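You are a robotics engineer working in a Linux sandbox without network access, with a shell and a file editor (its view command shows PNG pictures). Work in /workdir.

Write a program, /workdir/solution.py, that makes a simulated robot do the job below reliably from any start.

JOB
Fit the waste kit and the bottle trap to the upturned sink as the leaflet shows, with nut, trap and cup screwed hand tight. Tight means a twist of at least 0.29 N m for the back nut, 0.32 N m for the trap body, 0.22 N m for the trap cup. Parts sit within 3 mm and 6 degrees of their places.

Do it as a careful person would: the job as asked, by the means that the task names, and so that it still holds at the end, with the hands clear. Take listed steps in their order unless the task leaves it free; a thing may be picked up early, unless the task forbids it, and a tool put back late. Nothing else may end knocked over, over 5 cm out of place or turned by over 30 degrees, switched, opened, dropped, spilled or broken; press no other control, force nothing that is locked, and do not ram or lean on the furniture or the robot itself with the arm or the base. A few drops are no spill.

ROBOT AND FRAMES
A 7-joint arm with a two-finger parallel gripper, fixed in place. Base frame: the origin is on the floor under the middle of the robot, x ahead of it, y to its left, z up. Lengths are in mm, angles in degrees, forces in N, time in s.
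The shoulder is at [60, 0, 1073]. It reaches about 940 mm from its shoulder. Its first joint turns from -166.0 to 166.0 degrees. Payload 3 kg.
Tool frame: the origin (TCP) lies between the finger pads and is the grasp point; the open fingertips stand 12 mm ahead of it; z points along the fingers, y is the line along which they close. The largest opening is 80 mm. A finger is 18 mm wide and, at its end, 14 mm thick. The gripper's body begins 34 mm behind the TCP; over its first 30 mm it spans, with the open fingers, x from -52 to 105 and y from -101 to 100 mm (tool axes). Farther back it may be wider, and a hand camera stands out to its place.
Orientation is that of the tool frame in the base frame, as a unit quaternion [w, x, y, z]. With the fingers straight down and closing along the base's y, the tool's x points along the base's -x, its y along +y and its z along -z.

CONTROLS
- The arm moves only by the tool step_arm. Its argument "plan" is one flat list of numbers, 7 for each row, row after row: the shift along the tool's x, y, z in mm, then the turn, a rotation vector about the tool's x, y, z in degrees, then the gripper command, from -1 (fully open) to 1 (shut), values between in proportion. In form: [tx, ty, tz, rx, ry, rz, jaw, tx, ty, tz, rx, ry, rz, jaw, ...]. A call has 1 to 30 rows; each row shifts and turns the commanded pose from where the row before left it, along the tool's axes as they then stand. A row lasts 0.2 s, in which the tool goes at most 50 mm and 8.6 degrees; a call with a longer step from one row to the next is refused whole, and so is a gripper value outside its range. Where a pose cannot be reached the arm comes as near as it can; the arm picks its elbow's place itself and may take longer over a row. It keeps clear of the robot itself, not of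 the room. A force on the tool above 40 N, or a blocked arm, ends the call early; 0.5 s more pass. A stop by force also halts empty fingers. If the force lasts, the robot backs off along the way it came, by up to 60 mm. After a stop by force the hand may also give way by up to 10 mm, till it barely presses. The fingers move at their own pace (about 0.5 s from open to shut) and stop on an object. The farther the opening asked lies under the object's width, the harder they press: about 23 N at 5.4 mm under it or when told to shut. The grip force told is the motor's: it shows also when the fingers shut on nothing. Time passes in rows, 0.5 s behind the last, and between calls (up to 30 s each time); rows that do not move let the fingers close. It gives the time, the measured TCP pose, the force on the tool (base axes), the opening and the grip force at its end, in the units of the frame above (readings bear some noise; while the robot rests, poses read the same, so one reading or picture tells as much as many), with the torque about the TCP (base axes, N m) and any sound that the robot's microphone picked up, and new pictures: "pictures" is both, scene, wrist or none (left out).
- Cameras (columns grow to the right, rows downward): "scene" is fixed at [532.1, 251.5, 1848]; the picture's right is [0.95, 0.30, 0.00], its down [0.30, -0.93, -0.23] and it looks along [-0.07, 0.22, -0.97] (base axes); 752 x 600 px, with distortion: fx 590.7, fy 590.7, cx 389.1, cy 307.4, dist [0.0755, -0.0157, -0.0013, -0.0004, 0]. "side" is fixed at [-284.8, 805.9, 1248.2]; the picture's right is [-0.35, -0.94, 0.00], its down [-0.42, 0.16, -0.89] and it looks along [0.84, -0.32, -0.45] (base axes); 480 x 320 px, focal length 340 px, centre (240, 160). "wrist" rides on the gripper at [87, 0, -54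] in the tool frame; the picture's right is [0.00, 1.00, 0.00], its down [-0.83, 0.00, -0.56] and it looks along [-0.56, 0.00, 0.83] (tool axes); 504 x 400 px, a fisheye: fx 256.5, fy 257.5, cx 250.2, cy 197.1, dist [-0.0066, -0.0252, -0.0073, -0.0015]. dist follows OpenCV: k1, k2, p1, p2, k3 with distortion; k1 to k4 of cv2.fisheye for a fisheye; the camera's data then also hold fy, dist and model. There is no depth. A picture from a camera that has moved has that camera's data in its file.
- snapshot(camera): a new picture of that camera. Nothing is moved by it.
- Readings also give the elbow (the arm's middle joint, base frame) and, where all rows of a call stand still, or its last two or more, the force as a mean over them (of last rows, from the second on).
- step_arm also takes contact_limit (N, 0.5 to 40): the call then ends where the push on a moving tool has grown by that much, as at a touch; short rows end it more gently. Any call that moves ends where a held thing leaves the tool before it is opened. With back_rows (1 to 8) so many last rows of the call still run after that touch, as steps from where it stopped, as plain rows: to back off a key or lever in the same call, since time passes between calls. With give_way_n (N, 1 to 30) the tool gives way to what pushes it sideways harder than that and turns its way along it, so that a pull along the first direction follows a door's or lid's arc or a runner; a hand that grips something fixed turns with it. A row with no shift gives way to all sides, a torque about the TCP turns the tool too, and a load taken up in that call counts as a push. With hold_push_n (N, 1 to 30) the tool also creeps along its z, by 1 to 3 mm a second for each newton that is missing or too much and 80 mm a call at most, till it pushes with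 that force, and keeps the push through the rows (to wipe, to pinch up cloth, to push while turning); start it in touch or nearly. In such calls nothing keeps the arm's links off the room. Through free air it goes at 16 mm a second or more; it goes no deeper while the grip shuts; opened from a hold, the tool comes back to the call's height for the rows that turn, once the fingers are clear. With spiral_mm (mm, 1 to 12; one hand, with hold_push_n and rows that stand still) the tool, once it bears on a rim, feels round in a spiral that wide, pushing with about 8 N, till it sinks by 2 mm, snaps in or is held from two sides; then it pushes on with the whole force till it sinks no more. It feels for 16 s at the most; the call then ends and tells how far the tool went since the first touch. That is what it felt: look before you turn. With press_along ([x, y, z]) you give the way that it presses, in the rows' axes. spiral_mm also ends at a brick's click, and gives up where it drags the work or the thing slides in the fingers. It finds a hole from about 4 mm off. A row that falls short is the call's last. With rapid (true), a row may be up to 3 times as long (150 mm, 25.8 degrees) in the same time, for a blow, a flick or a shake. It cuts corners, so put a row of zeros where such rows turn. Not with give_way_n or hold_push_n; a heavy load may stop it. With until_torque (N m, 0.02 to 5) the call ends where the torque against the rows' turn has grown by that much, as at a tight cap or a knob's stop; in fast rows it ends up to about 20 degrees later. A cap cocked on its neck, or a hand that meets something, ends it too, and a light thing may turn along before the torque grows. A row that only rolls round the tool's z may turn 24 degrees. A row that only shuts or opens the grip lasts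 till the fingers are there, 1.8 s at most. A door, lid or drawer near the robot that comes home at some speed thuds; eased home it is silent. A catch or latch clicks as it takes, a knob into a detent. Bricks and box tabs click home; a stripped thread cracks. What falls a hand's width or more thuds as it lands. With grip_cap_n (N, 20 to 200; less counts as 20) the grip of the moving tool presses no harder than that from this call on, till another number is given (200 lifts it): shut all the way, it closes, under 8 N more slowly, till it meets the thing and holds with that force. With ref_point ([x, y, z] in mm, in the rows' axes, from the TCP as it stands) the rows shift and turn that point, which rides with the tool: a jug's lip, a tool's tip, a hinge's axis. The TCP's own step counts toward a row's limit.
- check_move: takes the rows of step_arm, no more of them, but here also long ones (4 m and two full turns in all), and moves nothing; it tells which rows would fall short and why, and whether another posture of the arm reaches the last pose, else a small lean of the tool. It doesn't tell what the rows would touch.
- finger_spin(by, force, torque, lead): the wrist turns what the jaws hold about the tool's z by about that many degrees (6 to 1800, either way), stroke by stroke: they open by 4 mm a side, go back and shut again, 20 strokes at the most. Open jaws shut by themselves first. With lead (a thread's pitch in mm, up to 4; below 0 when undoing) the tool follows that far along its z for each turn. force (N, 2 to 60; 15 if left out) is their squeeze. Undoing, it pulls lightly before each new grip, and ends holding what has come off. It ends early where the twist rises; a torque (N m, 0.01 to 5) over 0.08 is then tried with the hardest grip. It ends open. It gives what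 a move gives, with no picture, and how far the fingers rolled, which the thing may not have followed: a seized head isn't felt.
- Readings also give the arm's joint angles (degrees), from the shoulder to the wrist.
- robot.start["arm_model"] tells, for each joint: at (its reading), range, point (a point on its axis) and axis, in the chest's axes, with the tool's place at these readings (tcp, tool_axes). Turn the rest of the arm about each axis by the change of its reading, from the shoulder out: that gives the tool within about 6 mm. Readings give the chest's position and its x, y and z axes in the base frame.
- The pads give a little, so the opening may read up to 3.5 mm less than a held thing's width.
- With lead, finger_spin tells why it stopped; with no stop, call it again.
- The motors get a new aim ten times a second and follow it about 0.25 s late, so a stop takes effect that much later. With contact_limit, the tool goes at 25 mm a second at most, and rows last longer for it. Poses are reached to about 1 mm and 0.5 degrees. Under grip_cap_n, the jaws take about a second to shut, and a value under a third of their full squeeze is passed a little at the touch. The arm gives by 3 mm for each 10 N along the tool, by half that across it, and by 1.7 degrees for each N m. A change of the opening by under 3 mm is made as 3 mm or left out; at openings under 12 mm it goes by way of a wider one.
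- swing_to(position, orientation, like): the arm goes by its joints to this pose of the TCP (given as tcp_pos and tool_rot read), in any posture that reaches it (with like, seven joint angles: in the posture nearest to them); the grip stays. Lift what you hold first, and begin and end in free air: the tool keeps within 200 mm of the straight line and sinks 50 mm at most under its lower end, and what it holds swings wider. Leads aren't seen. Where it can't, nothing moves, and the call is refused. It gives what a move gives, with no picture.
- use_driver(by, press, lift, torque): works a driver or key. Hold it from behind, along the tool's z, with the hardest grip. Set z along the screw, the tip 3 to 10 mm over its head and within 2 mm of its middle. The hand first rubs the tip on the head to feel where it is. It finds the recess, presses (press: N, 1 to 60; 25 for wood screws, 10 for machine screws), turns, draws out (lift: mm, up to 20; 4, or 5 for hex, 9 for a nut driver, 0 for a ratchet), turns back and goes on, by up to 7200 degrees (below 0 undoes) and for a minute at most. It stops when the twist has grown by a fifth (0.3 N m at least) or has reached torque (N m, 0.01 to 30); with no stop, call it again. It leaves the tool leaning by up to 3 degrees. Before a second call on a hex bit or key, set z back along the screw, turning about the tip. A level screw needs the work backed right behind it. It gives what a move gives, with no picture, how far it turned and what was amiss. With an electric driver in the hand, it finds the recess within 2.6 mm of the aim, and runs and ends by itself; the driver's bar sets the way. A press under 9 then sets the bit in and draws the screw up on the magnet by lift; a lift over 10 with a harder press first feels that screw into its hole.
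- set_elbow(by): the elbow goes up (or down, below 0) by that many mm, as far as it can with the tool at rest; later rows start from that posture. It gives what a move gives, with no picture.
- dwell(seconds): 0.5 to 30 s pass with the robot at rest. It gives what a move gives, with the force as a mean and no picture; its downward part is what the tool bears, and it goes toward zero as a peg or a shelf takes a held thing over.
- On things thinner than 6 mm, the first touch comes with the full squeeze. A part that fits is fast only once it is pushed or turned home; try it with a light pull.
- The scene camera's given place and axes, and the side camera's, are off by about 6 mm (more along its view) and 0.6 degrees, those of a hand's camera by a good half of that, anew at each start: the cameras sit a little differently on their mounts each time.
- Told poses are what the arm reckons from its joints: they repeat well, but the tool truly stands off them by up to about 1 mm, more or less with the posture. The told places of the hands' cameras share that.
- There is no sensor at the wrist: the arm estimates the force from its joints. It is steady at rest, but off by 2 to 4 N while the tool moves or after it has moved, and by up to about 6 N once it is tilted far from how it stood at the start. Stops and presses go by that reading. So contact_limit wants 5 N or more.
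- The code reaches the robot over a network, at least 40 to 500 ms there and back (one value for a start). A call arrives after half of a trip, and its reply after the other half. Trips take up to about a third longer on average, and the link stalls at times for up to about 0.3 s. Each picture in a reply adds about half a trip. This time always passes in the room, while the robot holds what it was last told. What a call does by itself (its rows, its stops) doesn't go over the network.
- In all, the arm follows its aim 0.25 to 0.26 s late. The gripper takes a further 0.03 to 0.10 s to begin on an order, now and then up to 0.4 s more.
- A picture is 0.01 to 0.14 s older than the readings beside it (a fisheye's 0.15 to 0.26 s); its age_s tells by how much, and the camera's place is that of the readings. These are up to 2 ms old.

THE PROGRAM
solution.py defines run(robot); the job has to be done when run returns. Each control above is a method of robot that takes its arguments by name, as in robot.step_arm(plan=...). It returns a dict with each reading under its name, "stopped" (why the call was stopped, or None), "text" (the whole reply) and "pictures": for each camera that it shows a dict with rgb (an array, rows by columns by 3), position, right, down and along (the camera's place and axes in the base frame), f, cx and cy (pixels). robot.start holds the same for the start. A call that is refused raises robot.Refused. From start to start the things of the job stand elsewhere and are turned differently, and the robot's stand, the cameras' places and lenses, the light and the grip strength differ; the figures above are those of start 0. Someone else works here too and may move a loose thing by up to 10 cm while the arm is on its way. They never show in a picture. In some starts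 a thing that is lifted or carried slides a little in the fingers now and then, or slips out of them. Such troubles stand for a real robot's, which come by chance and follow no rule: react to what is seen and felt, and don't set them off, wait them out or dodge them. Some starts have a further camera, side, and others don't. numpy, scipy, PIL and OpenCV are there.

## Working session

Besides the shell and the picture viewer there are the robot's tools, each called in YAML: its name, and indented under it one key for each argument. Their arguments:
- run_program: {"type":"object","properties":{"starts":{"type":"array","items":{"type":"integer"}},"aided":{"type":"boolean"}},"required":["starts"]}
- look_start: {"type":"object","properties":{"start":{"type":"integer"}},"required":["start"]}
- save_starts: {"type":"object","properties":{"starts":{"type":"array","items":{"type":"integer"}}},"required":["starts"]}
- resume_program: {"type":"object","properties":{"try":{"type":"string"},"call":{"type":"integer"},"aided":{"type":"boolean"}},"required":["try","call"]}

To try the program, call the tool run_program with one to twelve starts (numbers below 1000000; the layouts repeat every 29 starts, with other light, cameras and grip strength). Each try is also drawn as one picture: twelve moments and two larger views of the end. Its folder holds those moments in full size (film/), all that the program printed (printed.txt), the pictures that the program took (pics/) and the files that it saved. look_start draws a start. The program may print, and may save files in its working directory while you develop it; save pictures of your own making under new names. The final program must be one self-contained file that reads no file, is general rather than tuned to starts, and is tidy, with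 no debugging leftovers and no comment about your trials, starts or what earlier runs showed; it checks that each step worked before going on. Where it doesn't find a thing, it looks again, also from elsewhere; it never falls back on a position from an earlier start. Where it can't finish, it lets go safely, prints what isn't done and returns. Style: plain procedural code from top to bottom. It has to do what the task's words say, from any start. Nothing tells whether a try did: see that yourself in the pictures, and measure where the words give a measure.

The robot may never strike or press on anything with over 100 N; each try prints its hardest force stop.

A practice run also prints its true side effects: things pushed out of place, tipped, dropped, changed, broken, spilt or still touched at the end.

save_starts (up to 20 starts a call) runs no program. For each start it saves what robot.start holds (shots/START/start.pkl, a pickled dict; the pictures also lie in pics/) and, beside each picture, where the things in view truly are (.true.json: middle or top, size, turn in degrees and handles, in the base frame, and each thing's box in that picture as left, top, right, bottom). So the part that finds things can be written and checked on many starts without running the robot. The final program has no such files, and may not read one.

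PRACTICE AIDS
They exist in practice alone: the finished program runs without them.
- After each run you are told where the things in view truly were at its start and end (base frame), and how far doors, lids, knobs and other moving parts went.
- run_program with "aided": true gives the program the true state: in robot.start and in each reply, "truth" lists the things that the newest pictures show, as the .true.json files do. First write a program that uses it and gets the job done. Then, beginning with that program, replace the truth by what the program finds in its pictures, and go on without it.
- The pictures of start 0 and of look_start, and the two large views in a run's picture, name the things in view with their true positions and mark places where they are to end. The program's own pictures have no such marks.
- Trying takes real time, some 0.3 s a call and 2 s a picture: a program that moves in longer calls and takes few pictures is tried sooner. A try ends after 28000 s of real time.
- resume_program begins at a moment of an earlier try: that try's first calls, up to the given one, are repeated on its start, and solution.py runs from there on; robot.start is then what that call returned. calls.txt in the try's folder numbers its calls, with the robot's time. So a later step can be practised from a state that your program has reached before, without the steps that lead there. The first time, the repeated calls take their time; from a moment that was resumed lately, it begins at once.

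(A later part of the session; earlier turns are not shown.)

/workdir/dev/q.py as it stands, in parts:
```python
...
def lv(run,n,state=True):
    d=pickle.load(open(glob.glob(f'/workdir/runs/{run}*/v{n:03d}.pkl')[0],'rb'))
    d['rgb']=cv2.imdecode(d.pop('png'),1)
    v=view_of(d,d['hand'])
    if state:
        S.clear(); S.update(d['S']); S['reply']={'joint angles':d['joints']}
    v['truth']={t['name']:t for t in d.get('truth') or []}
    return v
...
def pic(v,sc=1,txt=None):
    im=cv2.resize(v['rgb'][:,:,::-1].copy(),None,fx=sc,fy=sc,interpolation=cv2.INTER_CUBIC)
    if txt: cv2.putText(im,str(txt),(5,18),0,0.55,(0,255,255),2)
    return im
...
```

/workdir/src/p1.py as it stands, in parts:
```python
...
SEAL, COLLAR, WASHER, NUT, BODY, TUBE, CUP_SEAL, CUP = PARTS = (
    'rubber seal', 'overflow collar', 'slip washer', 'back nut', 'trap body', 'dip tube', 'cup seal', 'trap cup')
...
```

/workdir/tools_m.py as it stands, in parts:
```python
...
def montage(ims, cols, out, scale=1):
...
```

```bash
cd /workdir && cat dev/hooks.py dev/q.py dev/o.py dev/t9.py sub.py tools_m.py
```

```text
# ================= dev hooks =================
import pickle as _pk, time as _tm, traceback as _tb, copy as _cp
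np.set_printoptions(suppress=True, linewidth=220, precision=1)
_L = {'n': 0, 'truth': {}, 'depth': 0, 'calls': 0}
def _log(*a):
    with open('log.txt', 'a') as f: print(f"{S['reply']['t'] if 'reply' in S else 0:6.0f} c{_L['calls']:<4d}" + ' ' * _L['depth'], *a, file=f)
def _ps(T):
    return 'None' if T is None else f"{T[:3, 3].round(1)} h{heading(T):.1f} l{np.degrees(np.arccos(np.clip(T[2, 2], -1, 1))):.1f}"
def _tr(n):
    t = _L['truth'].get(n)
    return f"TRUE {t['centre']} y{t['yaw']} t{t['tilt']}" if t else ''
def _er(n, T):
    t = _L['truth'].get(n)
    if not t or T is None: return ''
    c = apply(T, np.array([{COLLAR: 17.4, BODY: 15.3}.get(n, 0), 0, 0]))
    return f"err {(c - t['centre']).round(1)} y{t['yaw']} t{t['tilt']}"
_note = note
def note(r):
    _L['calls'] += 1
    for t in r.get('truth') or []: _L['truth'][t['name']] = t
    out = _note(r)
    if r.get('stopped'): _log('  STOP', r['stopped'][:70], S['tool'][:3, 3], 'F', r['wrist_force'])
    snd = [l for l in r.get('text', '').split('\n') if 'sound' in l or 'heard' in l]
    if snd: _log('  SOUND', snd)
    return out
_look = look
def look(name='wrist'):
    v = _look(name); _L['n'] += 1
    d = {k: x for k, x in v.items() if k not in ('img', 'log', 'rgb')}
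    d['png'] = cv2.imencode('.png', v['rgb'])[1]
    d['truth'] = S['reply'].get('truth')
    d['S'] = {k: x for k, x in S.items() if k not in ('robot', 'reply', 'scene')}
    d['joints'] = S['reply']['joint angles']
    _pk.dump(d, open(f"v{_L['n']:03d}.pkl", 'wb'))
    return v
def _wrap(fn, after):
    f = globals()[fn]
    def w(*a, **k):
        _L['depth'] += 1
        try: r = f(*a, **k)
        except Exception as e:
            _L['depth'] -= 1; _log(f'!! {fn} {a[0] if a and isinstance(a[0], str) else ""}: {type(e).__name__} {e}'[:200], 'q', _L.get('q'), 'w', S['opening'], f"v{_L['n']}"); raise
        _L['depth'] -= 1
        if after:
            m = after(r, *a, **k)
            if m is not None: _log(fn, m, f"v{_L['n']}")
        return r
    globals()[fn] = w
_best = best
def best(fits):
    r = _best(fits); _L['q'] = round(float(r[0]), 2); return r
_judge = judge
def judge(*a, **k):
    r = _judge(*a, **k); _L['q'] = round(float(r[0]), 2); return r
_fit = fit
def fit(*a, **k):
    r = _fit(*a, **k); _L['share'] = round(float(r[0]), 2); return r
def _desc(r, name):
    T, g, P = r; W = T @ g; Q, m = postures(W[None])
    s = f"{name} tilt{np.degrees(np.arccos(np.clip(-g[2, 2], -1, 1))):.0f} lean{lean(W):.0f} m{m[0]:.0f} room{clearance(W[None], Q, gape(name), solids(name))[0]:.1f} z{g[2, 3]:.0f}"
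    if P is not None: s += f" -> {(inv(S['board']) @ P)[:2, 3].round()} {'up' if P[2, 2] > .9 else 'LYING' if abs(P[2, 2]) < .9 else 'DOWN'} lean{lean(P @ g):.0f}"
    return s
_wrap('calibrate', lambda r, *a: f"{r} {_ps(S['sink'])} {S['off']['wrist']}")
_wrap('locate', lambda r, n: f"{n} q{_L['q']} {_ps(S['at'][n])} {_er(n, S['at'][n])}")
_wrap('plan', _desc)
_wrap('check_grip', lambda r: f"s{r[1]:.2f} w{S['opening']} {_ps(S['grip'])} {_er(S['held'], load())}")
_wrap('take', None)
_wrap('put_down', lambda r, g: f"{_ps(S['tool'])}")
_wrap('find_stack', lambda r, *a: f"s{_L['share']} {_ps(S['sink'])} {_tr('upturned sink')}")
_wrap('creep', lambda r, g, *a: f"left {r:.1f} " + (f"part {_ps(on_sink(load()))}" if S['held'] else ''))
_wrap('spin', lambda r, *a: f"{a} {r} {[l for l in S['reply']['text'].split(chr(10)) if 'roll' in l]} {on_sink(S['tool'])[:3, 3]} w{S['opening']} j{np.round(S['reply']['joint angles'])}")
_wrap('inspect', lambda r, n: f"{n} q{_L['q']} {_ps(r)} {_tr(n)}")
_wrap('recover', lambda r: '')
_wrap('mend', lambda r, n, T: n)
_wrap('travel', None)
_wrap('come_down', lambda r, *a: f"{a} left {r:.1f} {_ps(on_sink(S['tool']))}")
_wrap('step', lambda r, rows, **k: f"hold {on_sink(S['tool'])[:3, 3]} F{r['wrist_force']} w{S['opening']} {_tr(TUBE)}" if 'hold_push_n' in k else None)
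_wrap('let_go', lambda r: f"{on_sink(S['tool'])[:3, 3]} F{S['reply']['wrist_force']}")
_wrap('install', lambda r, n: f'=== {n} DONE cpu {_tm.process_time():.0f}')
_run = run
def run(robot):
    try: _run(robot)
    except Exception:
        _log(_tb.format_exc()); print(_tb.format_exc()[-600:])
    _log('END', list(S['fitted']))
import sys,pickle,glob,json,time,os
sys.path.insert(0,'/workdir')
from tools_m import montage
for f in ('p1','p2','p3','p4','p5','p6'):
    exec(compile(open(f'/workdir/src/{f}.py').read(),f,'exec'))
np.set_printoptions(suppress=True, linewidth=200, precision=2)
def lv(run,n,state=True):
    d=pickle.load(open(glob.glob(f'/workdir/runs/{run}*/v{n:03d}.pkl')[0],'rb'))
    d['rgb']=cv2.imdecode(d.pop('png'),1)
    v=view_of(d,d['hand'])
    if state:
        S.clear(); S.update(d['S']); S['reply']={'joint angles':d['joints']}
    v['truth']={t['name']:t for t in d.get('truth') or []}
    return v
def draw(im,v,shape,T,col,sc=1,gap=2,others=()):
    P,D=outline(shape,apply(inv(T),camera(v)[:3,3]),gap); W=apply(T,P); W=W[unhidden(v,W,others)]
    if len(W)==0: return
    for x,y in (project(v,W)+.5)*sc-.5: 
        if 0<=x<im.shape[1]-1 and 0<=y<im.shape[0]-1: im[int(round(y)),int(round(x))]=col
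def pic(v,sc=1,txt=None):
    im=cv2.resize(v['rgb'][:,:,::-1].copy(),None,fx=sc,fy=sc,interpolation=cv2.INTER_CUBIC)
    if txt: cv2.putText(im,str(txt),(5,18),0,0.55,(0,255,255),2)
    return im
def ps(T): return 'None' if T is None else f"{T[:3, 3].round(1)} h{heading(T):.1f} l{np.degrees(np.arccos(np.clip(T[2, 2], -1, 1))):.1f}"
def err(n,T,t):
    return (apply(T,np.array([{COLLAR:17.4,BODY:15.3}.get(n,0),0,0]))-t['centre']).round(1)
import sys,pickle,glob,json,time
sys.path.insert(0,'/workdir')
from tools_m import montage
import os
for f in ('p1','p2','p3','p4','p5'):
    if os.path.exists(f'/workdir/src/{f}.py'): exec(compile(open(f'/workdir/src/{f}.py').read(),f,'exec'))
if not os.path.exists('/workdir/src/p3.py'): exec(open('/workdir/dev/see2.py').read())
np.set_printoptions(suppress=True, linewidth=200, precision=2)
S.update(mount=np.zeros(6),at={},on={},held=None,off={'wrist':np.zeros(6),'scene':np.zeros(6)})
learn_arm(pickle.load(open('/workdir/shots/0/start.pkl','rb')))
def lv(f,scene=False):
    d=pickle.load(open(glob.glob(f'/workdir/runs/{f}*.pkl')[0],'rb'))
    v=view_of(d['pic'],None if d['pic']['rgb'].shape[1]>600 else (frame(d['R'],d['p']),d['w']))
    v['truth']={t['name']:t for t in d.get('truth') or []}
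    return v
def ortho(v,F,x0,x1,y0,y1,px,grid=10):
    X,Y=np.meshgrid(np.arange(x0,x1,px),np.arange(y1,y0,-px))
    im=sample(v['rgb'],project(v,apply(F,np.dstack([X,Y,0*X]).reshape(-1,3))).reshape(*X.shape,2))[:,:,::-1].copy()
    for x in range(int(np.ceil(x0/grid))*grid,x1,grid):
        for y in range(int(np.ceil(y0/grid))*grid,y1,grid):
            cv2.circle(im,(int((x-x0)/px),int((y1-y)/px)),2 if x%(5*grid)==0 and y%(5*grid)==0 else 0,(0,0,255) if x==0 or y==0 else (0,255,0),-1)
    return im
def lying(side): return turn('y',7)@turn('x',side*86.5)
def true_starts(t):
    n=t['name']; T=shift(*t['centre'])@turn('z',t['yaw'])
    if n==BODY and t['tilt']>30: return [T@lying(s)@shift(x=-15.3) for s in (1,-1)]
    if n==TUBE and t['tilt']>30: return [T@turn('x',90),T@turn('y',90)]
    return [T@shift(x={COLLAR:-17.4,BODY:-15.3}.get(n,0))]
def setup(tr):
    t=tr['sink kit board']; S['board']=shift(*t['centre'][:2],BOARD)@turn('z',t['yaw']); S['sink']=S['board']@shift(0,30,100)
def draw(im,v,shape,T,col,sc=1,gap=2,others=()):
    P,D=outline(shape,apply(inv(T),camera(v)[:3,3]),gap); W=apply(T,P); W=W[unhidden(v,W,others)]
    for x,y in (project(v,W)+.5)*sc-.5: 
        if 0<=x<im.shape[1]-1 and 0<=y<im.shape[0]-1: im[int(round(y)),int(round(x))]=col
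def bench_true(v):
    tr=v['truth']; S['board']=shift(*tr[SEAL]['centre'][:2],752)@turn('z',-45)@shift(250,60); S['sink']=S['board']@shift(0,30,100)
    S['off']['scene']=np.zeros(6)
    both=PLANK+[(None if F is None else shift(0,30,100)@F, [apply(shift(0,30,100),np.array(p,float)) for p in pr] if F is None else pr) for F,pr in SINK]
    fit(both,S['board'],[v],[.01]*6,mount=[5,5,5,.6,.6,.6],gap=6,reaches=(12,10,8,6,4,3,2,1.5))
def lp(run,name):
    x=pickle.load(open(f'{run}/{name.replace(" ","_")}.pkl','rb'))
    return [view_of(v,v['hand']) for v in x] if isinstance(x,list) else x
def load_state(run):
    st=lp(run,'state'); S.update({k:st[k] for k in ('sink','board','leaflet','off')}); S['at']={}; S['fixtures']=fixtures(); return st['truth']
def err(n,T,t):
    c=apply(T,np.array([{COLLAR:17.4,BODY:15.3}.get(n,0),0,0]))
    tilt=np.degrees(np.arccos(np.clip(T[2,2],-1,1)))
    if n not in (BODY,CUP): tilt=min(tilt,180-tilt)
    return norm(c-t['centre']), tilt-t['tilt'], (wrap(heading(T)-t['yaw']) if n in (BODY,COLLAR) else 0)
RUNS=sorted(os.path.dirname(f) for f in glob.glob('/workdir/runs/0[12][80]_start*/state.pkl'))
exec(open('/workdir/dev/o.py').read())
S['fitted']={}
def desc(name,T,g,P):
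    W=T@g; Q,m=postures(W[None])
    s=f"t{np.degrees(np.arccos(np.clip(-g[2,2],-1,1))):.0f} l{lean(W):.0f} m{m[0]:.0f} r{clearance(W[None],Q,gape(name),solids(name))[0]:.1f} z{g[2,3]:.0f}"
    if P is not None: s+=f" -> {(inv(S['board'])@P)[:2,3].round()} {'up' if P[2,2]>.9 else 'LY' if abs(P[2,2])<.9 else 'DOWN'} l{lean(P@g):.0f} |"
    return s
for run in RUNS[int(sys.argv[1])::2]:
    tr=load_state(run); S['at']=pickle.load(open(run+'/at.pkl','rb'))
    for n in PARTS:
        t0=time.time(); out=''
        try:
            for k in range(4):
                T,g,P=plan(n); out+=' '+desc(n,T,g,P)
                if P is None: break
                S['at'][n]=P
        except RuntimeError as e: out+=' FAIL '+str(e)
        if k or 'FAIL' in out or lean(T@g)>14: print(int(run[-2:])%29,f'{n:16s} {time.time()-t0:.0f}s',out)
        S['at'][n]=S['sink']@shift(z=SEAT[n])
def sub(p,pairs):
    s=open(p).read()
    for a,b in pairs:
        assert s.count(a)==1,(p,a,s.count(a))
        s=s.replace(a,b)
    open(p,'w').write(s)
import cv2, numpy as np, sys
def montage(ims, cols, out, scale=1):
    ims=[cv2.resize(i,None,fx=scale,fy=scale,interpolation=cv2.INTER_AREA if scale<1 else cv2.INTER_CUBIC) for i in ims]
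    h=max(i.shape[0] for i in ims); w=max(i.shape[1] for i in ims)
    rows=(len(ims)+cols-1)//cols
    M=np.zeros((rows*h,cols*w,3),np.uint8)
    for k,i in enumerate(ims):
        M[k//cols*h:k//cols*h+i.shape[0],k%cols*w:k%cols*w+i.shape[1]]=i
    cv2.imwrite(out,M)
```

```bash
cd /workdir && ls runs | tail -20; cat runs/022_start115/log.txt | cut -c1-220 | tail -120
```

```text
020_start67
020_start70
020_start77
020_start81
020_start82
020_start84
021_start87
021_start88
021_start91
021_start96
022_start109
022_start110
022_start111
022_start113
022_start115
022_start116
022_start120
022_start95
022_start98
022_start99
    34 c13   calibrate True [530.5 473.7 852. ] h-45.3 l0.0 [-0.1  2.2 -0.8 -0.1 -0.  -0. ] v5
    48 c17   locate rubber seal q0.71 [290.2 587.3 761.3] h-45.2 l0.0 err [ 0.2  0.3 -0.7] y-45.0 t0 v7
    57 c21   locate overflow collar q0.7 [258.2 804.3 760.9] h-109.9 l0.0 err [ 0.3  1.  -1.1] y-110.0 t0 v9
    70 c26   locate slip washer q0.78 [360.8 657.8 761.1] h-45.2 l0.0 err [-0.2 -0.2 -0.9] y-45.0 t0 v11
    79 c30   locate back nut q0.83 [214.4 534.4 758.5] h-45.2 l0.0 err [ 0.4  0.4 -0.5] y-138.0 t0 v13
   114 c40   locate trap body q0.72 [740.9  51.1 779.9] h31.0 l110.3 err [-0.4 -1.3  0.2] y31.0 t110 v17
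   132 c45   locate dip tube q0.8 [851.2 281.3 789.7] h-45.2 l0.0 err [0.2 0.3 0.7] y68.0 t0 v19
   144 c50   locate cup seal q0.64 [650.6 226.1 761. ] h-45.2 l0.0 err [-0.4  0.1 -1. ] y-45.0 t0 v21
   175 c60   locate trap cup q0.73 [744.  193.5 777.7] h-45.2 l0.0 err [ 0.  -0.5  0.7] y-148.0 t0 v25
   175 c60    plan rubber seal tilt8 lean8 m52 room4.3 z8 v25
   194 c67     creep left 0.0  v26
   197 c70     check_grip s0.78 w6.8 [-0.5 26.7  7.6] h89.8 l173.3 err [ 0.3 -0.1 -0.4] y-46.0 t0 v27
   208 c73    check_grip s0.66 w6.8 [-1.  27.6  8.2] h89.9 l170.9 err [-1.2  0.6 -0.5] y-165.0 t0 v28
   208 c73    find_stack s0.66 [530.3 473.7 852. ] h-45.3 l0.0 TRUE [533.0, 471.0, 835.0] y-45.0 t0 v28
   211 c75    check_grip s0.70 w6.8 [-0.9 27.2  8.2] h89.9 l172.7 err [-0.2  0.5 -0.8] y-166.0 t2 v29
   213 c77    let_go [13.8 23.9 82.4] F[0.1, -0.7, 0.9] v29
   233 c86     find_stack s0.76 [530.4 473.7 852.1] h-45.5 l0.0 TRUE [533.0, 471.0, 835.0] y-45.0 t0 v32
   233 c86    inspect rubber seal q0.74 [-0.2  0.3  8.9] h0.1 l0.5 TRUE [530.0, 474.0, 861.0] y-166.0 t0 v32
   233 c86   install === rubber seal DONE cpu 38 v32
   233 c86    plan overflow collar tilt15 lean15 m17 room2.9 z8 v32
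   245 c91     creep left 0.0  v33
   250 c96     check_grip s0.70 w60.4 [1.4 0.4 6.6] h0.0 l165.4 err [ 0.1  1.2 -0.1] y-110.0 t0 v34
   257 c98    check_grip s0.67 w60.4 [1.5 0.2 6.8] h0.1 l165.2 err [-0.5  0.6 -0.2] y-45.0 t1 v35
   257 c98    find_stack s0.58 [530.2 474.4 852.1] h-45.5 l0.0 TRUE [533.0, 471.0, 835.0] y-45.0 t0 v35
   260 c100   check_grip s0.68 w60.4 [1.6 0.3 7. ] h0.3 l165.2 err [-1.2  0.2 -0.1] y-45.0 t1 v36
   268 c105   creep left 0.0 part [ 0.8 -0.1 31. ] h0.0 l0.1 v36
   269 c106   let_go [ 1.2  0.2 37.9] F[0.3, 1.5, 0.1] v36
   288 c115    find_stack s0.74 [530.6 473.6 852. ] h-45.3 l0.0 TRUE [533.0, 471.0, 835.0] y-45.0 t0 v39
   288 c115   inspect overflow collar q0.64 [ 1.3  0.1 20.4] h-0.4 l1.2 TRUE [543.0, 460.0, 873.0] y-45.0 t0 v39
   288 c115  install === overflow collar DONE cpu 42 v39
   288 c115   plan slip washer tilt0 lean0 m41 room4.1 z7 v39
   302 c121    creep left 0.0  v40
   307 c126    check_grip s0.78 w6.8 [-0.7 27.2  7.1] h90.4 l178.5 err [ 0.3 -1.  -0.3] y-46.0 t0 v41
   318 c129   check_grip s0.66 w6.8 [-0.6 27.6  7.1] h90.3 l179.7 err [-0.8  0.4 -1.1] y-166.0 t1 v42
   318 c129   find_stack s0.49 [530.  474.  852.1] h-45.1 l0.0 TRUE [533.0, 471.0, 835.0] y-45.0 t0 v42
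   321 c131   check_grip s0.75 w6.8 [-1.4 27.5  7.3] h90.4 l178.5 err [-0.9  1.5 -0.6] y-166.0 t0 v43
   326 c136   let_go [14.3 23.9 81.1] F[0.0, -0.2, -1.5] v43
   343 c144    find_stack s0.71 [530.5 473.6 852. ] h-45.3 l0.0 TRUE [533.0, 471.0, 835.0] y-45.0 t0 v46
   343 c144   inspect slip washer q0.7 [ 0.   0.3 33. ] h0.0 l0.5 TRUE [531.0, 475.0, 885.0] y-163.0 t0 v46
   343 c144  install === slip washer DONE cpu 45 v46
   343 c144   plan back nut tilt0 lean0 m40 room1.5 z7 v46
   355 c149    creep left 0.0  v47
   361 c155    check_grip s0.55 w60.4 [-0.8  0.4  6.9] h-60.1 l179.6 err [-0.8 -0.  -0.6] y-138.0 t0 v48
   367 c157   check_grip s0.57 w60.4 [-0.8  0.7  6.8] h-60.1 l179.1 err [-0.3 -0.5  0.3] y-108.0 t1 v49
   367 c157   find_stack s0.6 [530.  474.1 852.1] h-45.1 l0.0 TRUE [533.0, 471.0, 835.0] y-45.0 t0 v49
   370 c159   check_grip s0.59 w60.4 [-1.1  0.6  6.6] h-60.1 l179.0 err [-0.6  0.2 -0.1] y-108.0 t1 v50
   375 c162       STOP stopped in row 9: the force on the tool changed by as much as was aske [530.5 473.3 910. ] F [0.8, 0.3, 0.5]
   375 c162   creep left 6.1 part [-0.1 -0.4 51.1] h30.2 l0.5 v50
   426 c163   spin ('back nut', 800, 0.35) False ['fingers rolled: 800.0'] [ 0.4  0.2 53.1] w76.4 j[ 50.  31.  -5. 100.   2.  48.  20.] v50
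   483 c164      STOP the twist at the wrist rose to the torque asked for [530.3 473.9 902.1] F [0.5, -0.5, -0.6]
   483 c164   spin ('back nut', 800, 0.35) True ['fingers rolled: 641.0'] [ 0.3  0.1 50. ] w76.8 j[ 28.  33.  20.  99. -14.  50. -47.] v50
   495 c165      STOP the twist at the wrist rose to the torque asked for [530.2 473.5 902. ] F [0.6, 0.7, -1.0]
   495 c165   spin ('back nut', 60, 0.45) True ['fingers rolled: 1.0'] [ 0.5 -0.3 49.9] w76.0 j[ 28.  33.  19.  99. -13.  50. -39.] v50
   513 c174    find_stack s0.71 [529.9 474.1 852.1] h-45.3 l0.0 TRUE [532.0, 472.0, 835.0] y-45.0 t0 v53
   513 c174   inspect back nut q0.61 [-0.1 -0.  40.7] h0.0 l0.6 TRUE [530.0, 474.0, 894.0] y-116.0 t0 v53
   513 c174  install === back nut DONE cpu 49 v53
   513 c174   plan trap body tilt68 lean45 m37 room3.0 z46 -> [ 320. -120.] up lean68 v53
   539 c181    creep left 0.0  v54
   545 c187    check_grip s0.65 w52.8 [40.2 -0.2 23.3] h102.4 l112.7 err [ 0.6 -1.   0.1] y32.0 t110 v55
   558 c190   check_grip s0.58 w52.4 [40.3  0.2 23.7] h104.2 l113.7 err [0.6 0.4 0.9] y102.0 t1 v56
   562 c192        STOP stopped in row 6: the force on the tool changed by as much as was aske [646.2 135.6 843.2] F [-0.3, 1.7, 3.2]
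   562 c192    creep left 7.4 part [ 321.9 -149.8  -55.3] h150.3 l0.3 v56
   563 c193    let_go [ 322.5 -155.3   -8.9] F[0.2, 1.9, 2.2] v56
   565 c194   put_down [615.4 101.3 863.6] h-132.9 l113.6 v56
   606 c205   locate trap body q0.65 [551.3 134.1 769.5] h61.3 l86.2 err [-0.4 -0.6  0.2] y61.0 t86 v61
   606 c205   plan trap body tilt23 lean65 m21 room13.1 z48 -> [260.  40.] up lean23 v61
   628 c210    creep left 0.0  v62
   634 c216    check_grip s0.68 w52.8 [18.  -0.2 45.5] h-105.2 l157.0 err [ 0.5 -0.9 -0. ] y63.0 t88 v63
   645 c219   check_grip s0.60 w52.4 [16.4 -0.2 46.1] h-103.2 l158.4 err [-0.5 -1.3 -0. ] y42.0 t1 v64
   650 c221        STOP stopped in row 6: the force on the tool changed by as much as was aske [722.7 294.8 844.9] F [0.2, 2.3, 0.3]
   650 c221    creep left 6.5 part [261.1  10.7 -56.1] h90.3 l0.2 v64
   651 c222    let_go [263.   11.   -7.2] F[0.6, 2.5, 0.0] v64
   652 c223   put_down [732.9 279.9 891.6] h-59.2 l158.3 v64
   661 c228   locate trap body q0.61 [721.3 296.1 796. ] h44.4 l0.0 err [ 0.2 -1.2  1. ] y44.0 t0 v66
   661 c228   plan trap body tilt0 lean0 m46 room14.3 z46 v66
   675 c233    creep left 0.0  v67
   680 c238       STOP stopped in row 4: the held thing left the tool; the commanded pose is  [720.3 296.1 866.6] F [0.7, -1.5, -2.1]
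   680 c238   !! take trap body: RuntimeError stopped in row 4: the held thing left the tool; the commanded pose is now the measured one q 0.61 w 0.0 v67
   682 c239    let_go [260.5  10.2  14.5] F[0.6, -1.3, -2.0] v67
   683 c240   recover  v67
   698 c246    find_stack s0.74 [529.8 473.9 852.1] h-45.3 l0.0 TRUE [532.0, 472.0, 835.0] y-45.0 t0 v70
   698 c246   inspect trap body q0.17 None TRUE [729.0, 304.0, 795.0] y44.0 t0 v70
   715 c250   locate trap body q0.6 [717.5 292.9 796.1] h43.6 l0.0 err [-0.4 -0.5  1.1] y44.0 t0 v72
   730 c255   locate dip tube q0.82 [851.3 281.2 789.9] h-45.2 l0.0 err [0.3 0.2 0.9] y68.0 t0 v74
   775 c270   !! locate cup seal: RuntimeError the cup seal is not to be found q 0.07 w 63.8 v80
   777 c271   recover  v80
   794 c279    find_stack s0.75 [529.7 473.7 852. ] h-45.3 l0.0 TRUE [532.0, 472.0, 835.0] y-45.0 t0 v83
   794 c279   inspect trap body q0.17 None TRUE [729.0, 304.0, 795.0] y44.0 t0 v83
   812 c283   locate trap body q0.63 [717.2 293.  795.7] h44.0 l0.0 err [-0.8 -0.4  0.7] y44.0 t0 v85
   825 c287   locate dip tube q0.82 [851.6 281.2 789.4] h-45.2 l0.0 err [0.6 0.2 0.4] y68.0 t0 v87
   862 c298   !! locate cup seal: RuntimeError the cup seal is not to be found q 0.82 w 63.8 v91
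   864 c299   recover  v91
   878 c305    find_stack s0.75 [529.8 473.9 852. ] h-45.3 l0.0 TRUE [532.0, 472.0, 835.0] y-45.0 t0 v94
   878 c305   inspect trap body q0.18 None TRUE [729.0, 304.0, 795.0] y44.0 t0 v94
   896 c309   locate trap body q0.63 [717.4 292.8 795.8] h44.0 l0.0 err [-0.6 -0.5  0.8] y44.0 t0 v96
   909 c313   locate dip tube q0.83 [851.3 281.1 789.8] h-45.2 l0.0 err [0.3 0.1 0.8] y68.0 t0 v98
   946 c325   !! locate cup seal: RuntimeError the cup seal is not to be found q 0.83 w 63.8 v102
   948 c326   recover  v102
   965 c334    find_stack s0.76 [530. 474. 852.] h-45.3 l0.0 TRUE [532.0, 472.0, 835.0] y-45.0 t0 v105
   965 c334   inspect trap body q0.17 None TRUE [729.0, 304.0, 795.0] y44.0 t0 v105
   982 c338   locate trap body q0.65 [717.4 292.9 795.8] h44.1 l0.0 err [-0.6 -0.5  0.8] y44.0 t0 v107
   995 c342   locate dip tube q0.84 [851.6 281.2 789.7] h-45.2 l0.0 err [0.6 0.2 0.7] y68.0 t0 v109
  1033 c353   !! locate cup seal: RuntimeError the cup seal is not to be found q 0.84 w 63.8 v113
  1035 c354   recover  v113
  1050 c361    find_stack s0.76 [529.9 473.9 852. ] h-45.3 l0.0 TRUE [532.0, 472.0, 835.0] y-45.0 t0 v116
  1050 c361   inspect trap body q0.17 None TRUE [729.0, 304.0, 795.0] y44.0 t0 v116
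  1050 c361  !! install trap body: RuntimeError the trap body could not be fitted q 0.17 w 63.8 v116
  1050 c361  END ['rubber seal', 'overflow collar', 'slip washer', 'back nut']
```

```bash
cd /workdir && cat > tmp/a.py <<'E'
exec(open('dev/q.py').read())
ims=[]
for n in (55,56,57,58,60,62,63,64,65,66,67,71):
    v=lv('022_start115',n); im=pic(v,1,n)
    ims.append(cv2.resize(im,(504,400)))
    print(n, {k:v['truth'][k]['centre'] for k in (CUP_SEAL,BODY) if k in v['truth']})
montage(ims,4,'tmp/m.png')
E
OMP_NUM_THREADS=1 python tmp/a.py; ls runs/022_start115 runs/022_start115/film | head -40
```

```text
55 {'cup seal': [651.0, 226.0, 762.0], 'trap body': [754.0, 60.0, 800.0]}
56 {'cup seal': [651.0, 226.0, 762.0], 'trap body': [646.0, 156.0, 824.0]}
57 {'cup seal': [564.0, 178.0, 774.0], 'trap body': [559.0, 148.0, 771.0]}
58 {'cup seal': [564.0, 178.0, 774.0], 'trap body': [559.0, 148.0, 771.0]}
60 {'cup seal': [564.0, 178.0, 774.0], 'trap body': [559.0, 148.0, 771.0]}
62 {'cup seal': [564.0, 178.0, 774.0], 'trap body': [559.0, 148.0, 771.0]}
63 {'cup seal': [559.0, 163.0, 789.0], 'trap body': [559.0, 148.0, 796.0]}
64 {'cup seal': [746.0, 318.0, 824.0], 'trap body': [733.0, 308.0, 825.0]}
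65 {'cup seal': [744.0, 319.0, 795.0], 'trap body': [732.0, 308.0, 795.0]}
66 {'cup seal': [744.0, 319.0, 795.0], 'trap body': [732.0, 308.0, 795.0]}
67 {'cup seal': [744.0, 319.0, 795.0], 'trap body': [732.0, 308.0, 795.0]}
71 {'cup seal': [741.0, 316.0, 795.0], 'trap body': [729.0, 304.0, 795.0]}
runs/022_start115:
calls.txt
film
film.png
log.txt
pics
printed.txt
solution.py
v001.pkl
v002.pkl
v003.pkl
v004.pkl
v005.pkl
v006.pkl
v007.pkl
v008.pkl
v009.pkl
v010.pkl
v011.pkl
v012.pkl
v013.pkl
v014.pkl
v015.pkl
v016.pkl
v017.pkl
v018.pkl
v019.pkl
v020.pkl
v021.pkl
v022.pkl
v023.pkl
v024.pkl
v025.pkl
v026.pkl
v027.pkl
v028.pkl
v029.pkl
v030.pkl
v031.pkl
v032.pkl
```

View /workdir/tmp/m.png

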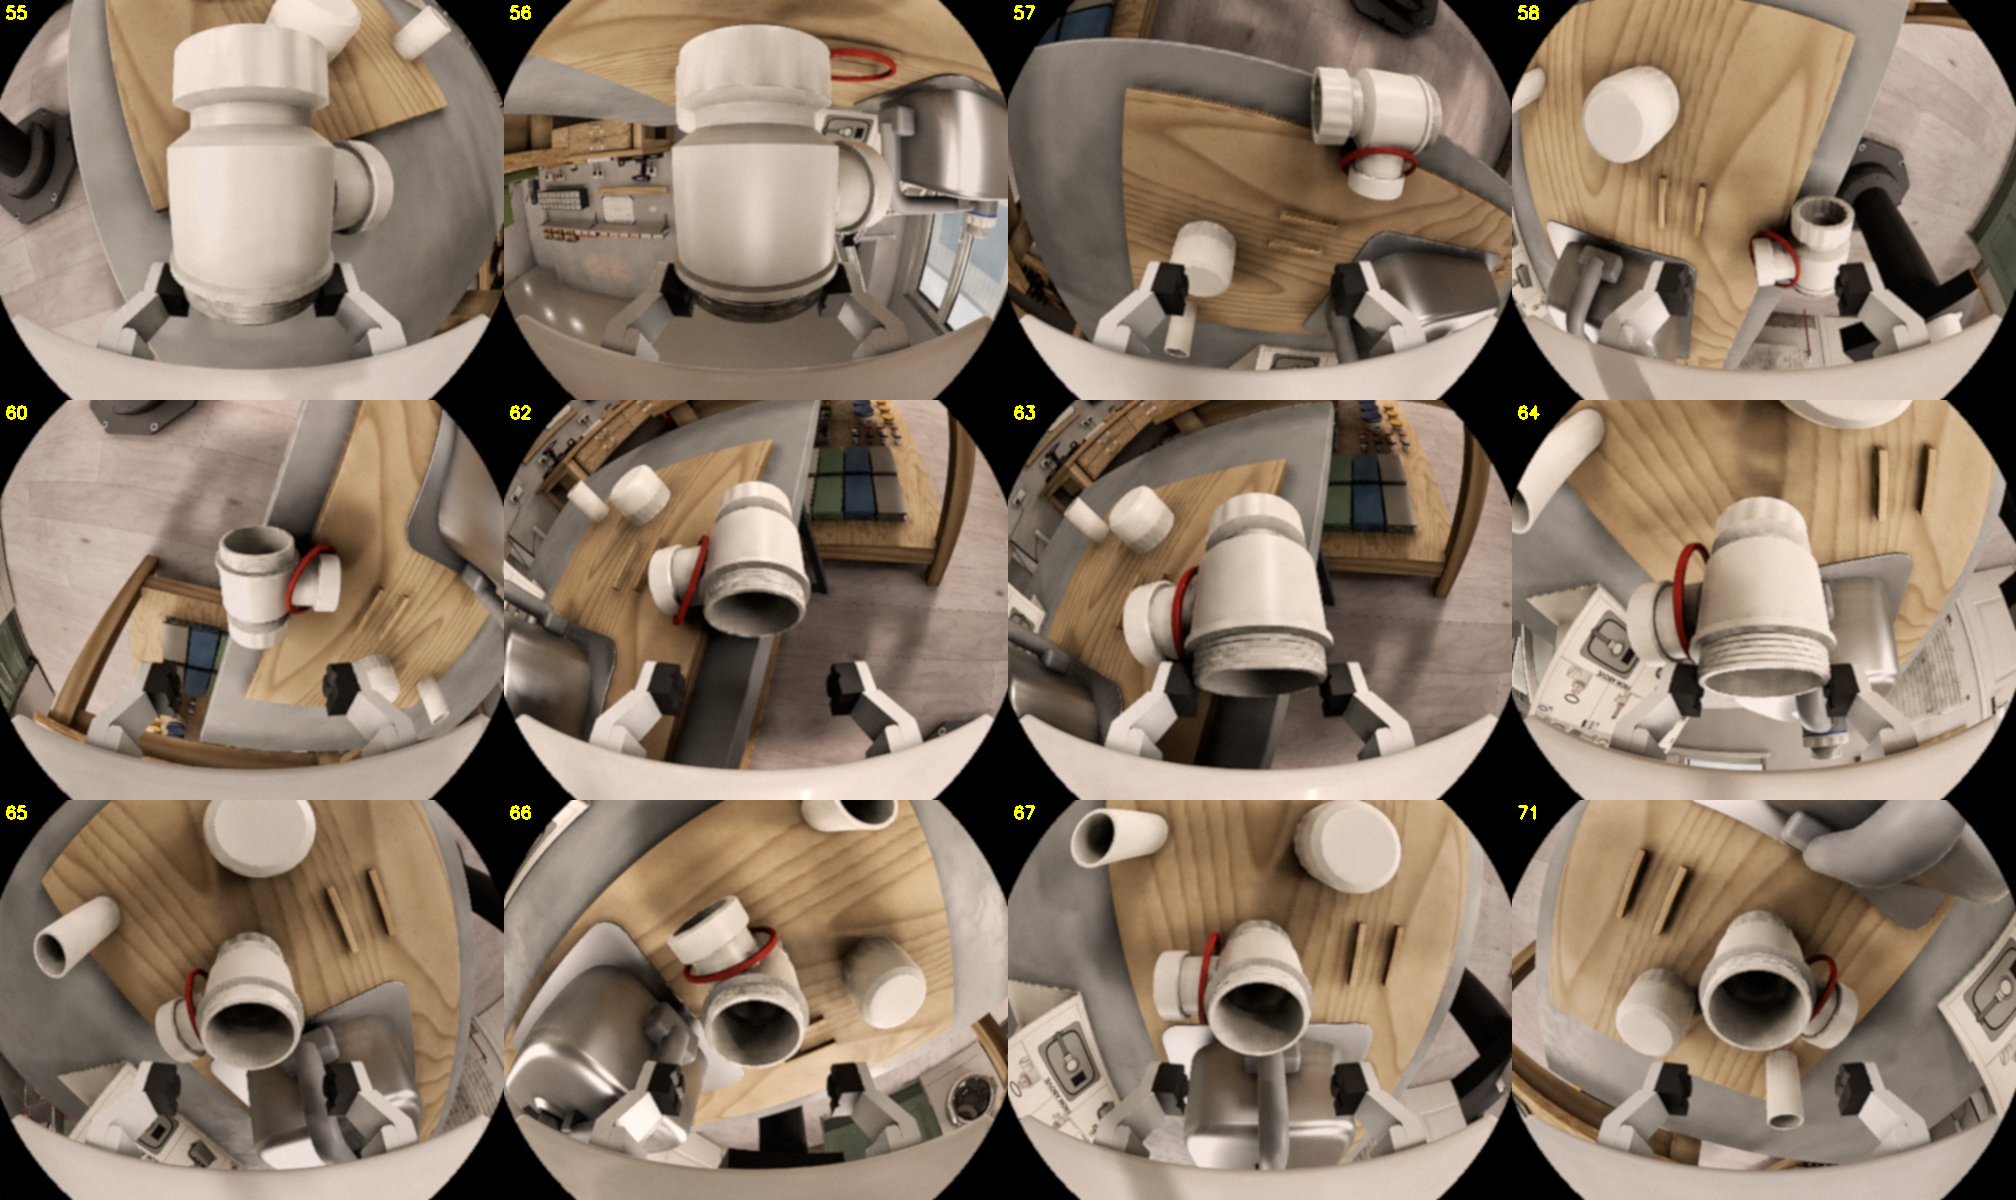

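```bash
cd /workdir && grep -n "back nut DONE" -A32 runs/022_start116/log.txt | cut -c1-200; grep -h "plan trap body\|put_down" runs/02[12]*/log.txt | cut -c1-150; sed -n 185,200p runs/022_start115/calls.txt | cut -c1-250
```

```text
58:   518 c181  install === back nut DONE cpu 50 v53
59-   518 c181   plan trap body tilt90 lean24 m30 room2.0 z-34 -> [360. -40.] LYING lean22 v53
60-   533 c186    creep left 0.0  v54
61-   538 c190    check_grip s0.57 w52.3 [-33.9   0.2   6. ] h89.6 l89.9 err [-0.2  2.2 -0.1] y-138.0 t86 v55
62-   549 c193   check_grip s0.59 w52.3 [-33.5   0.4   6.1] h89.9 l89.7 err [ 1.9 -0.7 -1. ] y105.0 t86 v56
63-   554 c195        STOP stopped in row 6: the force on the tool changed by as much as was aske [663.7 269.6 784.8] F [-1.2, -0.3, 1.8]
64-   554 c195    creep left 6.2 part [358.5 -69.8 -70.9] h150.2 l86.6 v56
65-   554 c196    let_go [340.3 -98.4 -67.4] F[-0.6, -0.1, 1.3] v56
66-   556 c197   put_down [656.8 287.  830.6] h-164.6 l157.7 v56
67-   566 c202   locate trap body q0.68 [695.4 278.1 781.6] h105.4 l86.7 err [ 0.4  0.7 -0.4] y106.0 t86 v58
68-   566 c202   plan trap body tilt90 lean8 m35 room1.1 z42 -> [ 340. -120.] up lean90 v58
69-   586 c207    creep left 0.0  v59
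70-   593 c213    check_grip s0.66 w52.6 [-43.1  -0.1   6.6] h-90.3 l90.0 err [-1.3 -0.1 -0.7] y106.0 t86 v60
71-   604 c216   check_grip s0.65 w52.6 [-43.2   0.2   6.5] h-89.8 l90.3 err [ 1.2 -0.1 -0.7] y76.0 t0 v61
72-   609 c218        STOP stopped in row 6: the force on the tool changed by as much as was aske [620.5 236.4 838.1] F [-0.2, 2.1, 3.4]
73-   609 c218    creep left 5.3 part [ 338.9 -149.6  -57.3] h119.9 l0.3 v61
74-   610 c219    let_go [ 333.5 -152.5  -14.1] F[0.3, 1.8, 2.2] v61
75-   611 c220   put_down [572.1 248.1 838.5] h13.5 l90.6 v61
76-   658 c233   locate trap body q0.67 [726.2 243.1 781.7] h86.2 l87.1 err [ 0.2  0.3 -0.4] y86.0 t86 v66
77-   658 c233   !! plan trap body: RuntimeError the trap body cannot be grasped where it lies q 0.67 w 64.0 v66
78-   670 c234   recover  v66
79-   691 c242    find_stack s0.83 [493.9 580.6 852.1] h-45.4 l0.0 TRUE [497.0, 577.0, 835.0] y-45.0 t0 v69
80-   691 c242   inspect trap body q0.16 None TRUE [727.0, 258.0, 780.0] y86.0 t86 v69
81-   709 c246   locate trap body q0.57 [726.2 242.7 781.8] h86.0 l85.0 err [ 0.2 -0.2 -0.2] y86.0 t86 v71
82-   722 c250   locate dip tube q0.78 [792.1 285.8 789.7] h-45.3 l0.0 err [-0.9  0.8  0.7] y2.0 t0 v73
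83-   732 c254   locate cup seal q0.81 [614.7 333.1 762.3] h-45.3 l0.0 err [-0.3  0.1  0.3] y-45.0 t0 v75
84-   743 c259   locate trap cup q0.68 [707.3 177.1 778. ] h-45.3 l0.0 err [-0.7  1.1  1. ] y0.0 t0 v77
85-   743 c259   !! plan trap body: RuntimeError the trap body cannot be grasped where it lies q 0.68 w 64.0 v77
86-   751 c260   recover  v77
87-   769 c267    find_stack s0.82 [493.9 580.6 852.1] h-45.5 l0.0 TRUE [497.0, 577.0, 835.0] y-45.0 t0 v80
88-   769 c267   inspect trap body q0.19 None TRUE [727.0, 258.0, 780.0] y86.0 t86 v80
89-   787 c272   locate trap body q0.61 [726.3 243.1 782.1] h86.1 l86.6 err [0.3 0.2 0.4] y86.0 t86 v82
90-   800 c276   locate dip tube q0.8 [791.9 286.1 789.6] h-45.3 l0.0 err [-1.1  1.1  0.6] y2.0 t0 v84
   519 c190   plan trap body tilt90 lean23 m30 room3.4 z-34 -> [ 340. -120.] LYING lean22 v57
   554 c208   put_down [613.4 273.5 832.4] h134.4 l157.8 v60
   563 c212   plan trap body tilt75 lean14 m56 room10.3 z45 -> [ 340. -120.] up lean75 v62
   594 c228    put_down [658.2 190.2 837.3] h-42.7 l166.9 v64
   661 c252   plan trap body tilt75 lean12 m56 room11.2 z45 -> [ 340. -120.] up lean75 v75
   686 c267    put_down [657.4 191.2 837.6] h-43.0 l167.4 v77
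   754 c291   plan trap body tilt75 lean13 m56 room9.5 z45 -> [ 340. -120.] up lean75 v88
   778 c307    put_down [655.3 191.4 837.4] h-42.7 l167.0 v90
   848 c333   plan trap body tilt75 lean13 m55 room10.3 z45 -> [ 340. -120.] up lean75 v101
   871 c347    put_down [655.  193.1 837.2] h-41.7 l166.9 v103
   352 c156   put_down [181.5 754.6 815.9] h-104.7 l171.7 v45
   530 c190   plan trap body tilt90 lean7 m36 room15.5 z-34 -> [300.  80.] LYING lean8 v54
   562 c207   put_down [729.  265.1 834.5] h-44.5 l171.6 v57
   570 c211   plan trap body tilt75 lean26 m25 room6.7 z45 -> [ 340. -120.] up lean75 v59
   612 c229   put_down [557.5  87.4 853.9] h-136.0 l103.9 v62
   624 c233   plan trap body tilt0 lean0 m39 room26.7 z46 v64
   834 c291    put_down [690.4 147.3 869.7] h165.5 l179.7 v75
   654 c212   plan trap body tilt90 lean24 m27 room2.0 z-34 -> [400. -40.] LYING lean22 v66
   722 c235    put_down [841.6 229.7 838.4] h112.2 l155.9 v69
   802 c260   plan trap body tilt90 lean24 m27 room1.8 z-34 -> [400. -40.] LYING lean22 v80
   844 c276   put_down [687.  165.  830.7] h45.2 l157.4 v83
   855 c281   plan trap body tilt75 lean13 m21 room8.3 z45 -> [ 400. -120.] up lean75 v85
   988 c326   plan trap body tilt90 lean7 m48 room16.4 z-34 -> [400. -40.] LYING lean9 v101
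  1019 c343   put_down [694.3 158.4 835.2] h-165.5 l170.6 v104
  1028 c347   plan trap body tilt75 lean13 m13 room26.0 z45 -> [ 400. -120.] up lean75 v106
  1071 c366    put_down [784.7 182.3 838.1] h17.2 l166.8 v108
  1144 c389   plan trap body tilt75 lean14 m13 room25.0 z45 -> [ 400. -120.] up lean75 v119
  1182 c409    put_down [784.4 181.2 837.7] h17.7 l166.1 v121
   503 c165   plan trap body tilt60 lean34 m36 room5.1 z47 -> [ 360. -120.] up lean60 v49
   588 c193   plan trap body tilt60 lean34 m37 room6.6 z47 -> [ 360. -120.] up lean60 v61
   620 c210    put_down [665.  169.1 828.3] h-51.3 l145.8 v63
   692 c234   plan trap body tilt60 lean33 m38 room6.9 z47 -> [ 360. -120.] up lean60 v74
   727 c249   put_down [610.2 251.5 871.9] h-47.9 l122.4 v77
   737 c253   plan trap body tilt0 lean0 m54 room46.3 z46 v79
   509 c176   plan trap body tilt8 lean79 m31 room11.7 z47 -> [380. -60.] up lean7 v53
   558 c195   put_down [766.5 178.3 892.5] h138.0 l175.5 v56
   566 c199   plan trap body tilt0 lean0 m45 room35.4 z46 v58
   700 c247   plan trap body tilt90 lean8 m38 room15.3 z-34 -> [380. -60.] LYING lean8 v74
   737 c265   put_down [804.4 193.1 835. ] h14.5 l172.0 v77
   745 c269   plan trap body tilt82 lean8 m54 room12.5 z44 -> [380. -60.] up lean83 v79
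   792 c288   put_down [755.  122.8 844.7] h80.5 l96.4 v82
   804 c293   plan trap body tilt0 lean0 m44 room38.6 z46 v84
  1101 c385   put_down [752.7 129.4 859.4] h-136.5 l127.5 v108
   564 c178   plan trap body tilt45 lean33 m3 room15.0 z50 -> [340. -20.] up lean45 v51
   619 c196   put_down [749.1 131.2 882. ] h61.8 l137.2 v54
   630 c200   plan trap body tilt0 lean0 m17 room32.0 z46 v56
   850 c253   put_down [778.8 146.8 879.6] h-59.8 l159.0 v66
   515 c161   plan trap body tilt113 lean27 m17 room11.4 z-38 -> [-380.  120.] LYING lean27 v49
   576 c181   put_down [374.3 697.2 828.3] h130.9 l153.6 v52
   587 c185   plan trap body tilt60 lean36 m12 room3.2 z47 -> [-380.  120.] up lean60 v54
   633 c202   put_down [368.3 710.3 867.7] h-31.7 l119.5 v57
   646 c207   plan trap body tilt0 lean0 m21 room77.0 z46 v59
   990 c316   put_down [787.9 154.9 828.1] h-0.9 l143.4 v83
   546 c191   plan trap body tilt15 lean53 m22 room20.4 z47 -> [380.  60.] up lean15 v54
   599 c209   put_down [595.3 299.2 891.2] h165.4 l165.2 v57
   609 c214   plan trap body tilt0 lean0 m53 room73.1 z46 v59
   513 c174   plan trap body tilt68 lean45 m37 room3.0 z46 -> [ 320. -120.] up lean68 v53
   565 c194   put_down [615.4 101.3 863.6] h-132.9 l113.6 v56
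   606 c205   plan trap body tilt23 lean65 m21 room13.1 z48 -> [260.  40.] up lean23 v61
   652 c223   put_down [732.9 279.9 891.6] h-59.2 l158.3 v64
   661 c228   plan trap body tilt0 lean0 m46 room14.3 z46 v66
   518 c181   plan trap body tilt90 lean24 m30 room2.0 z-34 -> [360. -40.] LYING lean22 v53
   556 c197   put_down [656.8 287.  830.6] h-164.6 l157.7 v56
   566 c202   plan trap body tilt90 lean8 m35 room1.1 z42 -> [ 340. -120.] up lean90 v58
   611 c220   put_down [572.1 248.1 838.5] h13.5 l90.6 v61
   658 c233   !! plan trap body: RuntimeError the trap body cannot be grasped where it lies q 0.67 w 64.0 v66
   743 c259   !! plan trap body: RuntimeError the trap body cannot be grasped where it lies q 0.68 w 64.0 v77
   821 c285   !! plan trap body: RuntimeError the trap body cannot be grasped where it lies q 0.68 w 64.0 v88
   902 c309   !! plan trap body: RuntimeError the trap body cannot be grasped where it lies q 0.68 w 64.0 v99
   982 c334   !! plan trap body: RuntimeError the trap body cannot be grasped where it lies q 0.69 w 64.0 v110
   497 c260    put_down [122.8 693.9 824. ] h75.8 l179.6 v54
   751 c322   plan trap body tilt90 lean23 m26 room2.3 z-34 -> [400. -40.] LYING lean22 v74
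   803 c339   put_down [690.4 168.1 830. ] h45.8 l157.5 v77
   814 c343   plan trap body tilt75 lean14 m16 room6.1 z45 -> [ 400. -120.] up lean75 v79
   855 c360   put_down [701.9  75.6 854.9] h-59.4 l105.9 v82
   866 c364   plan trap body tilt0 lean0 m26 room75.2 z46 v84
   532 c169   plan trap body tilt90 lean8 m29 room14.7 z-34 -> [300.  60.] LYING lean8 v53
   568 c184   put_down [742.4 242.6 833.7] h-45.0 l172.9 v56
   576 c188   plan trap body tilt68 lean19 m21 room11.9 z46 -> [360.   0.] up lean67 v58
   628 c206   put_down [720.4 105.3 864.5] h27.3 l116.2 v61
   640 c210   plan trap body tilt0 lean0 m17 room31.2 z46 v63
   858 c259   put_down [276.4 707.1 838.5] h29.4 l104.8 v73
   462 c152   plan trap body tilt98 lean12 m19 room30.0 z-35 -> [360. -40.] LYING lean14 v49
   497 c168   put_down [556.9 265.7 833.5] h-46.8 l167.4 v52
   506 c172   plan trap body tilt90 lean22 m33 room6.9 z42 -> [360. -40.] up lean90 v54
   554 c190   put_down [552.4 201.3 839.6] h-148.5 l89.5 v57
   574 c196   plan trap body tilt0 lean0 m29 room43.3 z46 v59
   535 c181   plan trap body tilt98 lean18 m28 room19.6 z-35 -> [300. 100.] LYING lean13 v49
   588 c201   put_down [655.2 194.6 833.2] h104.3 l166.9 v52
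   598 c205   plan trap body tilt60 lean32 m41 room7.7 z47 -> [-380.  120.] up lean60 v54
   647 c221   put_down [192.9 688.3 868.4] h-78.3 l120.5 v57
   660 c225   plan trap body tilt0 lean0 m25 room77.3 z46 v59
185 544.0 s step_arm
186 544.8 s step_arm
187 553.7 s step_arm
188 556.7 s step_arm
189 557.5 s step_arm
190 560.5 s step_arm
191 562.3 s step_arm
192 563.3 s step_arm
193 564.7 s step_arm
194 570.0 s step_arm
195 570.8 s step_arm
196 574.9 s step_arm
197 575.6 s step_arm
198 587.2 s step_arm
199 588.1 s set_elbow
200 588.9 s step_arm
```

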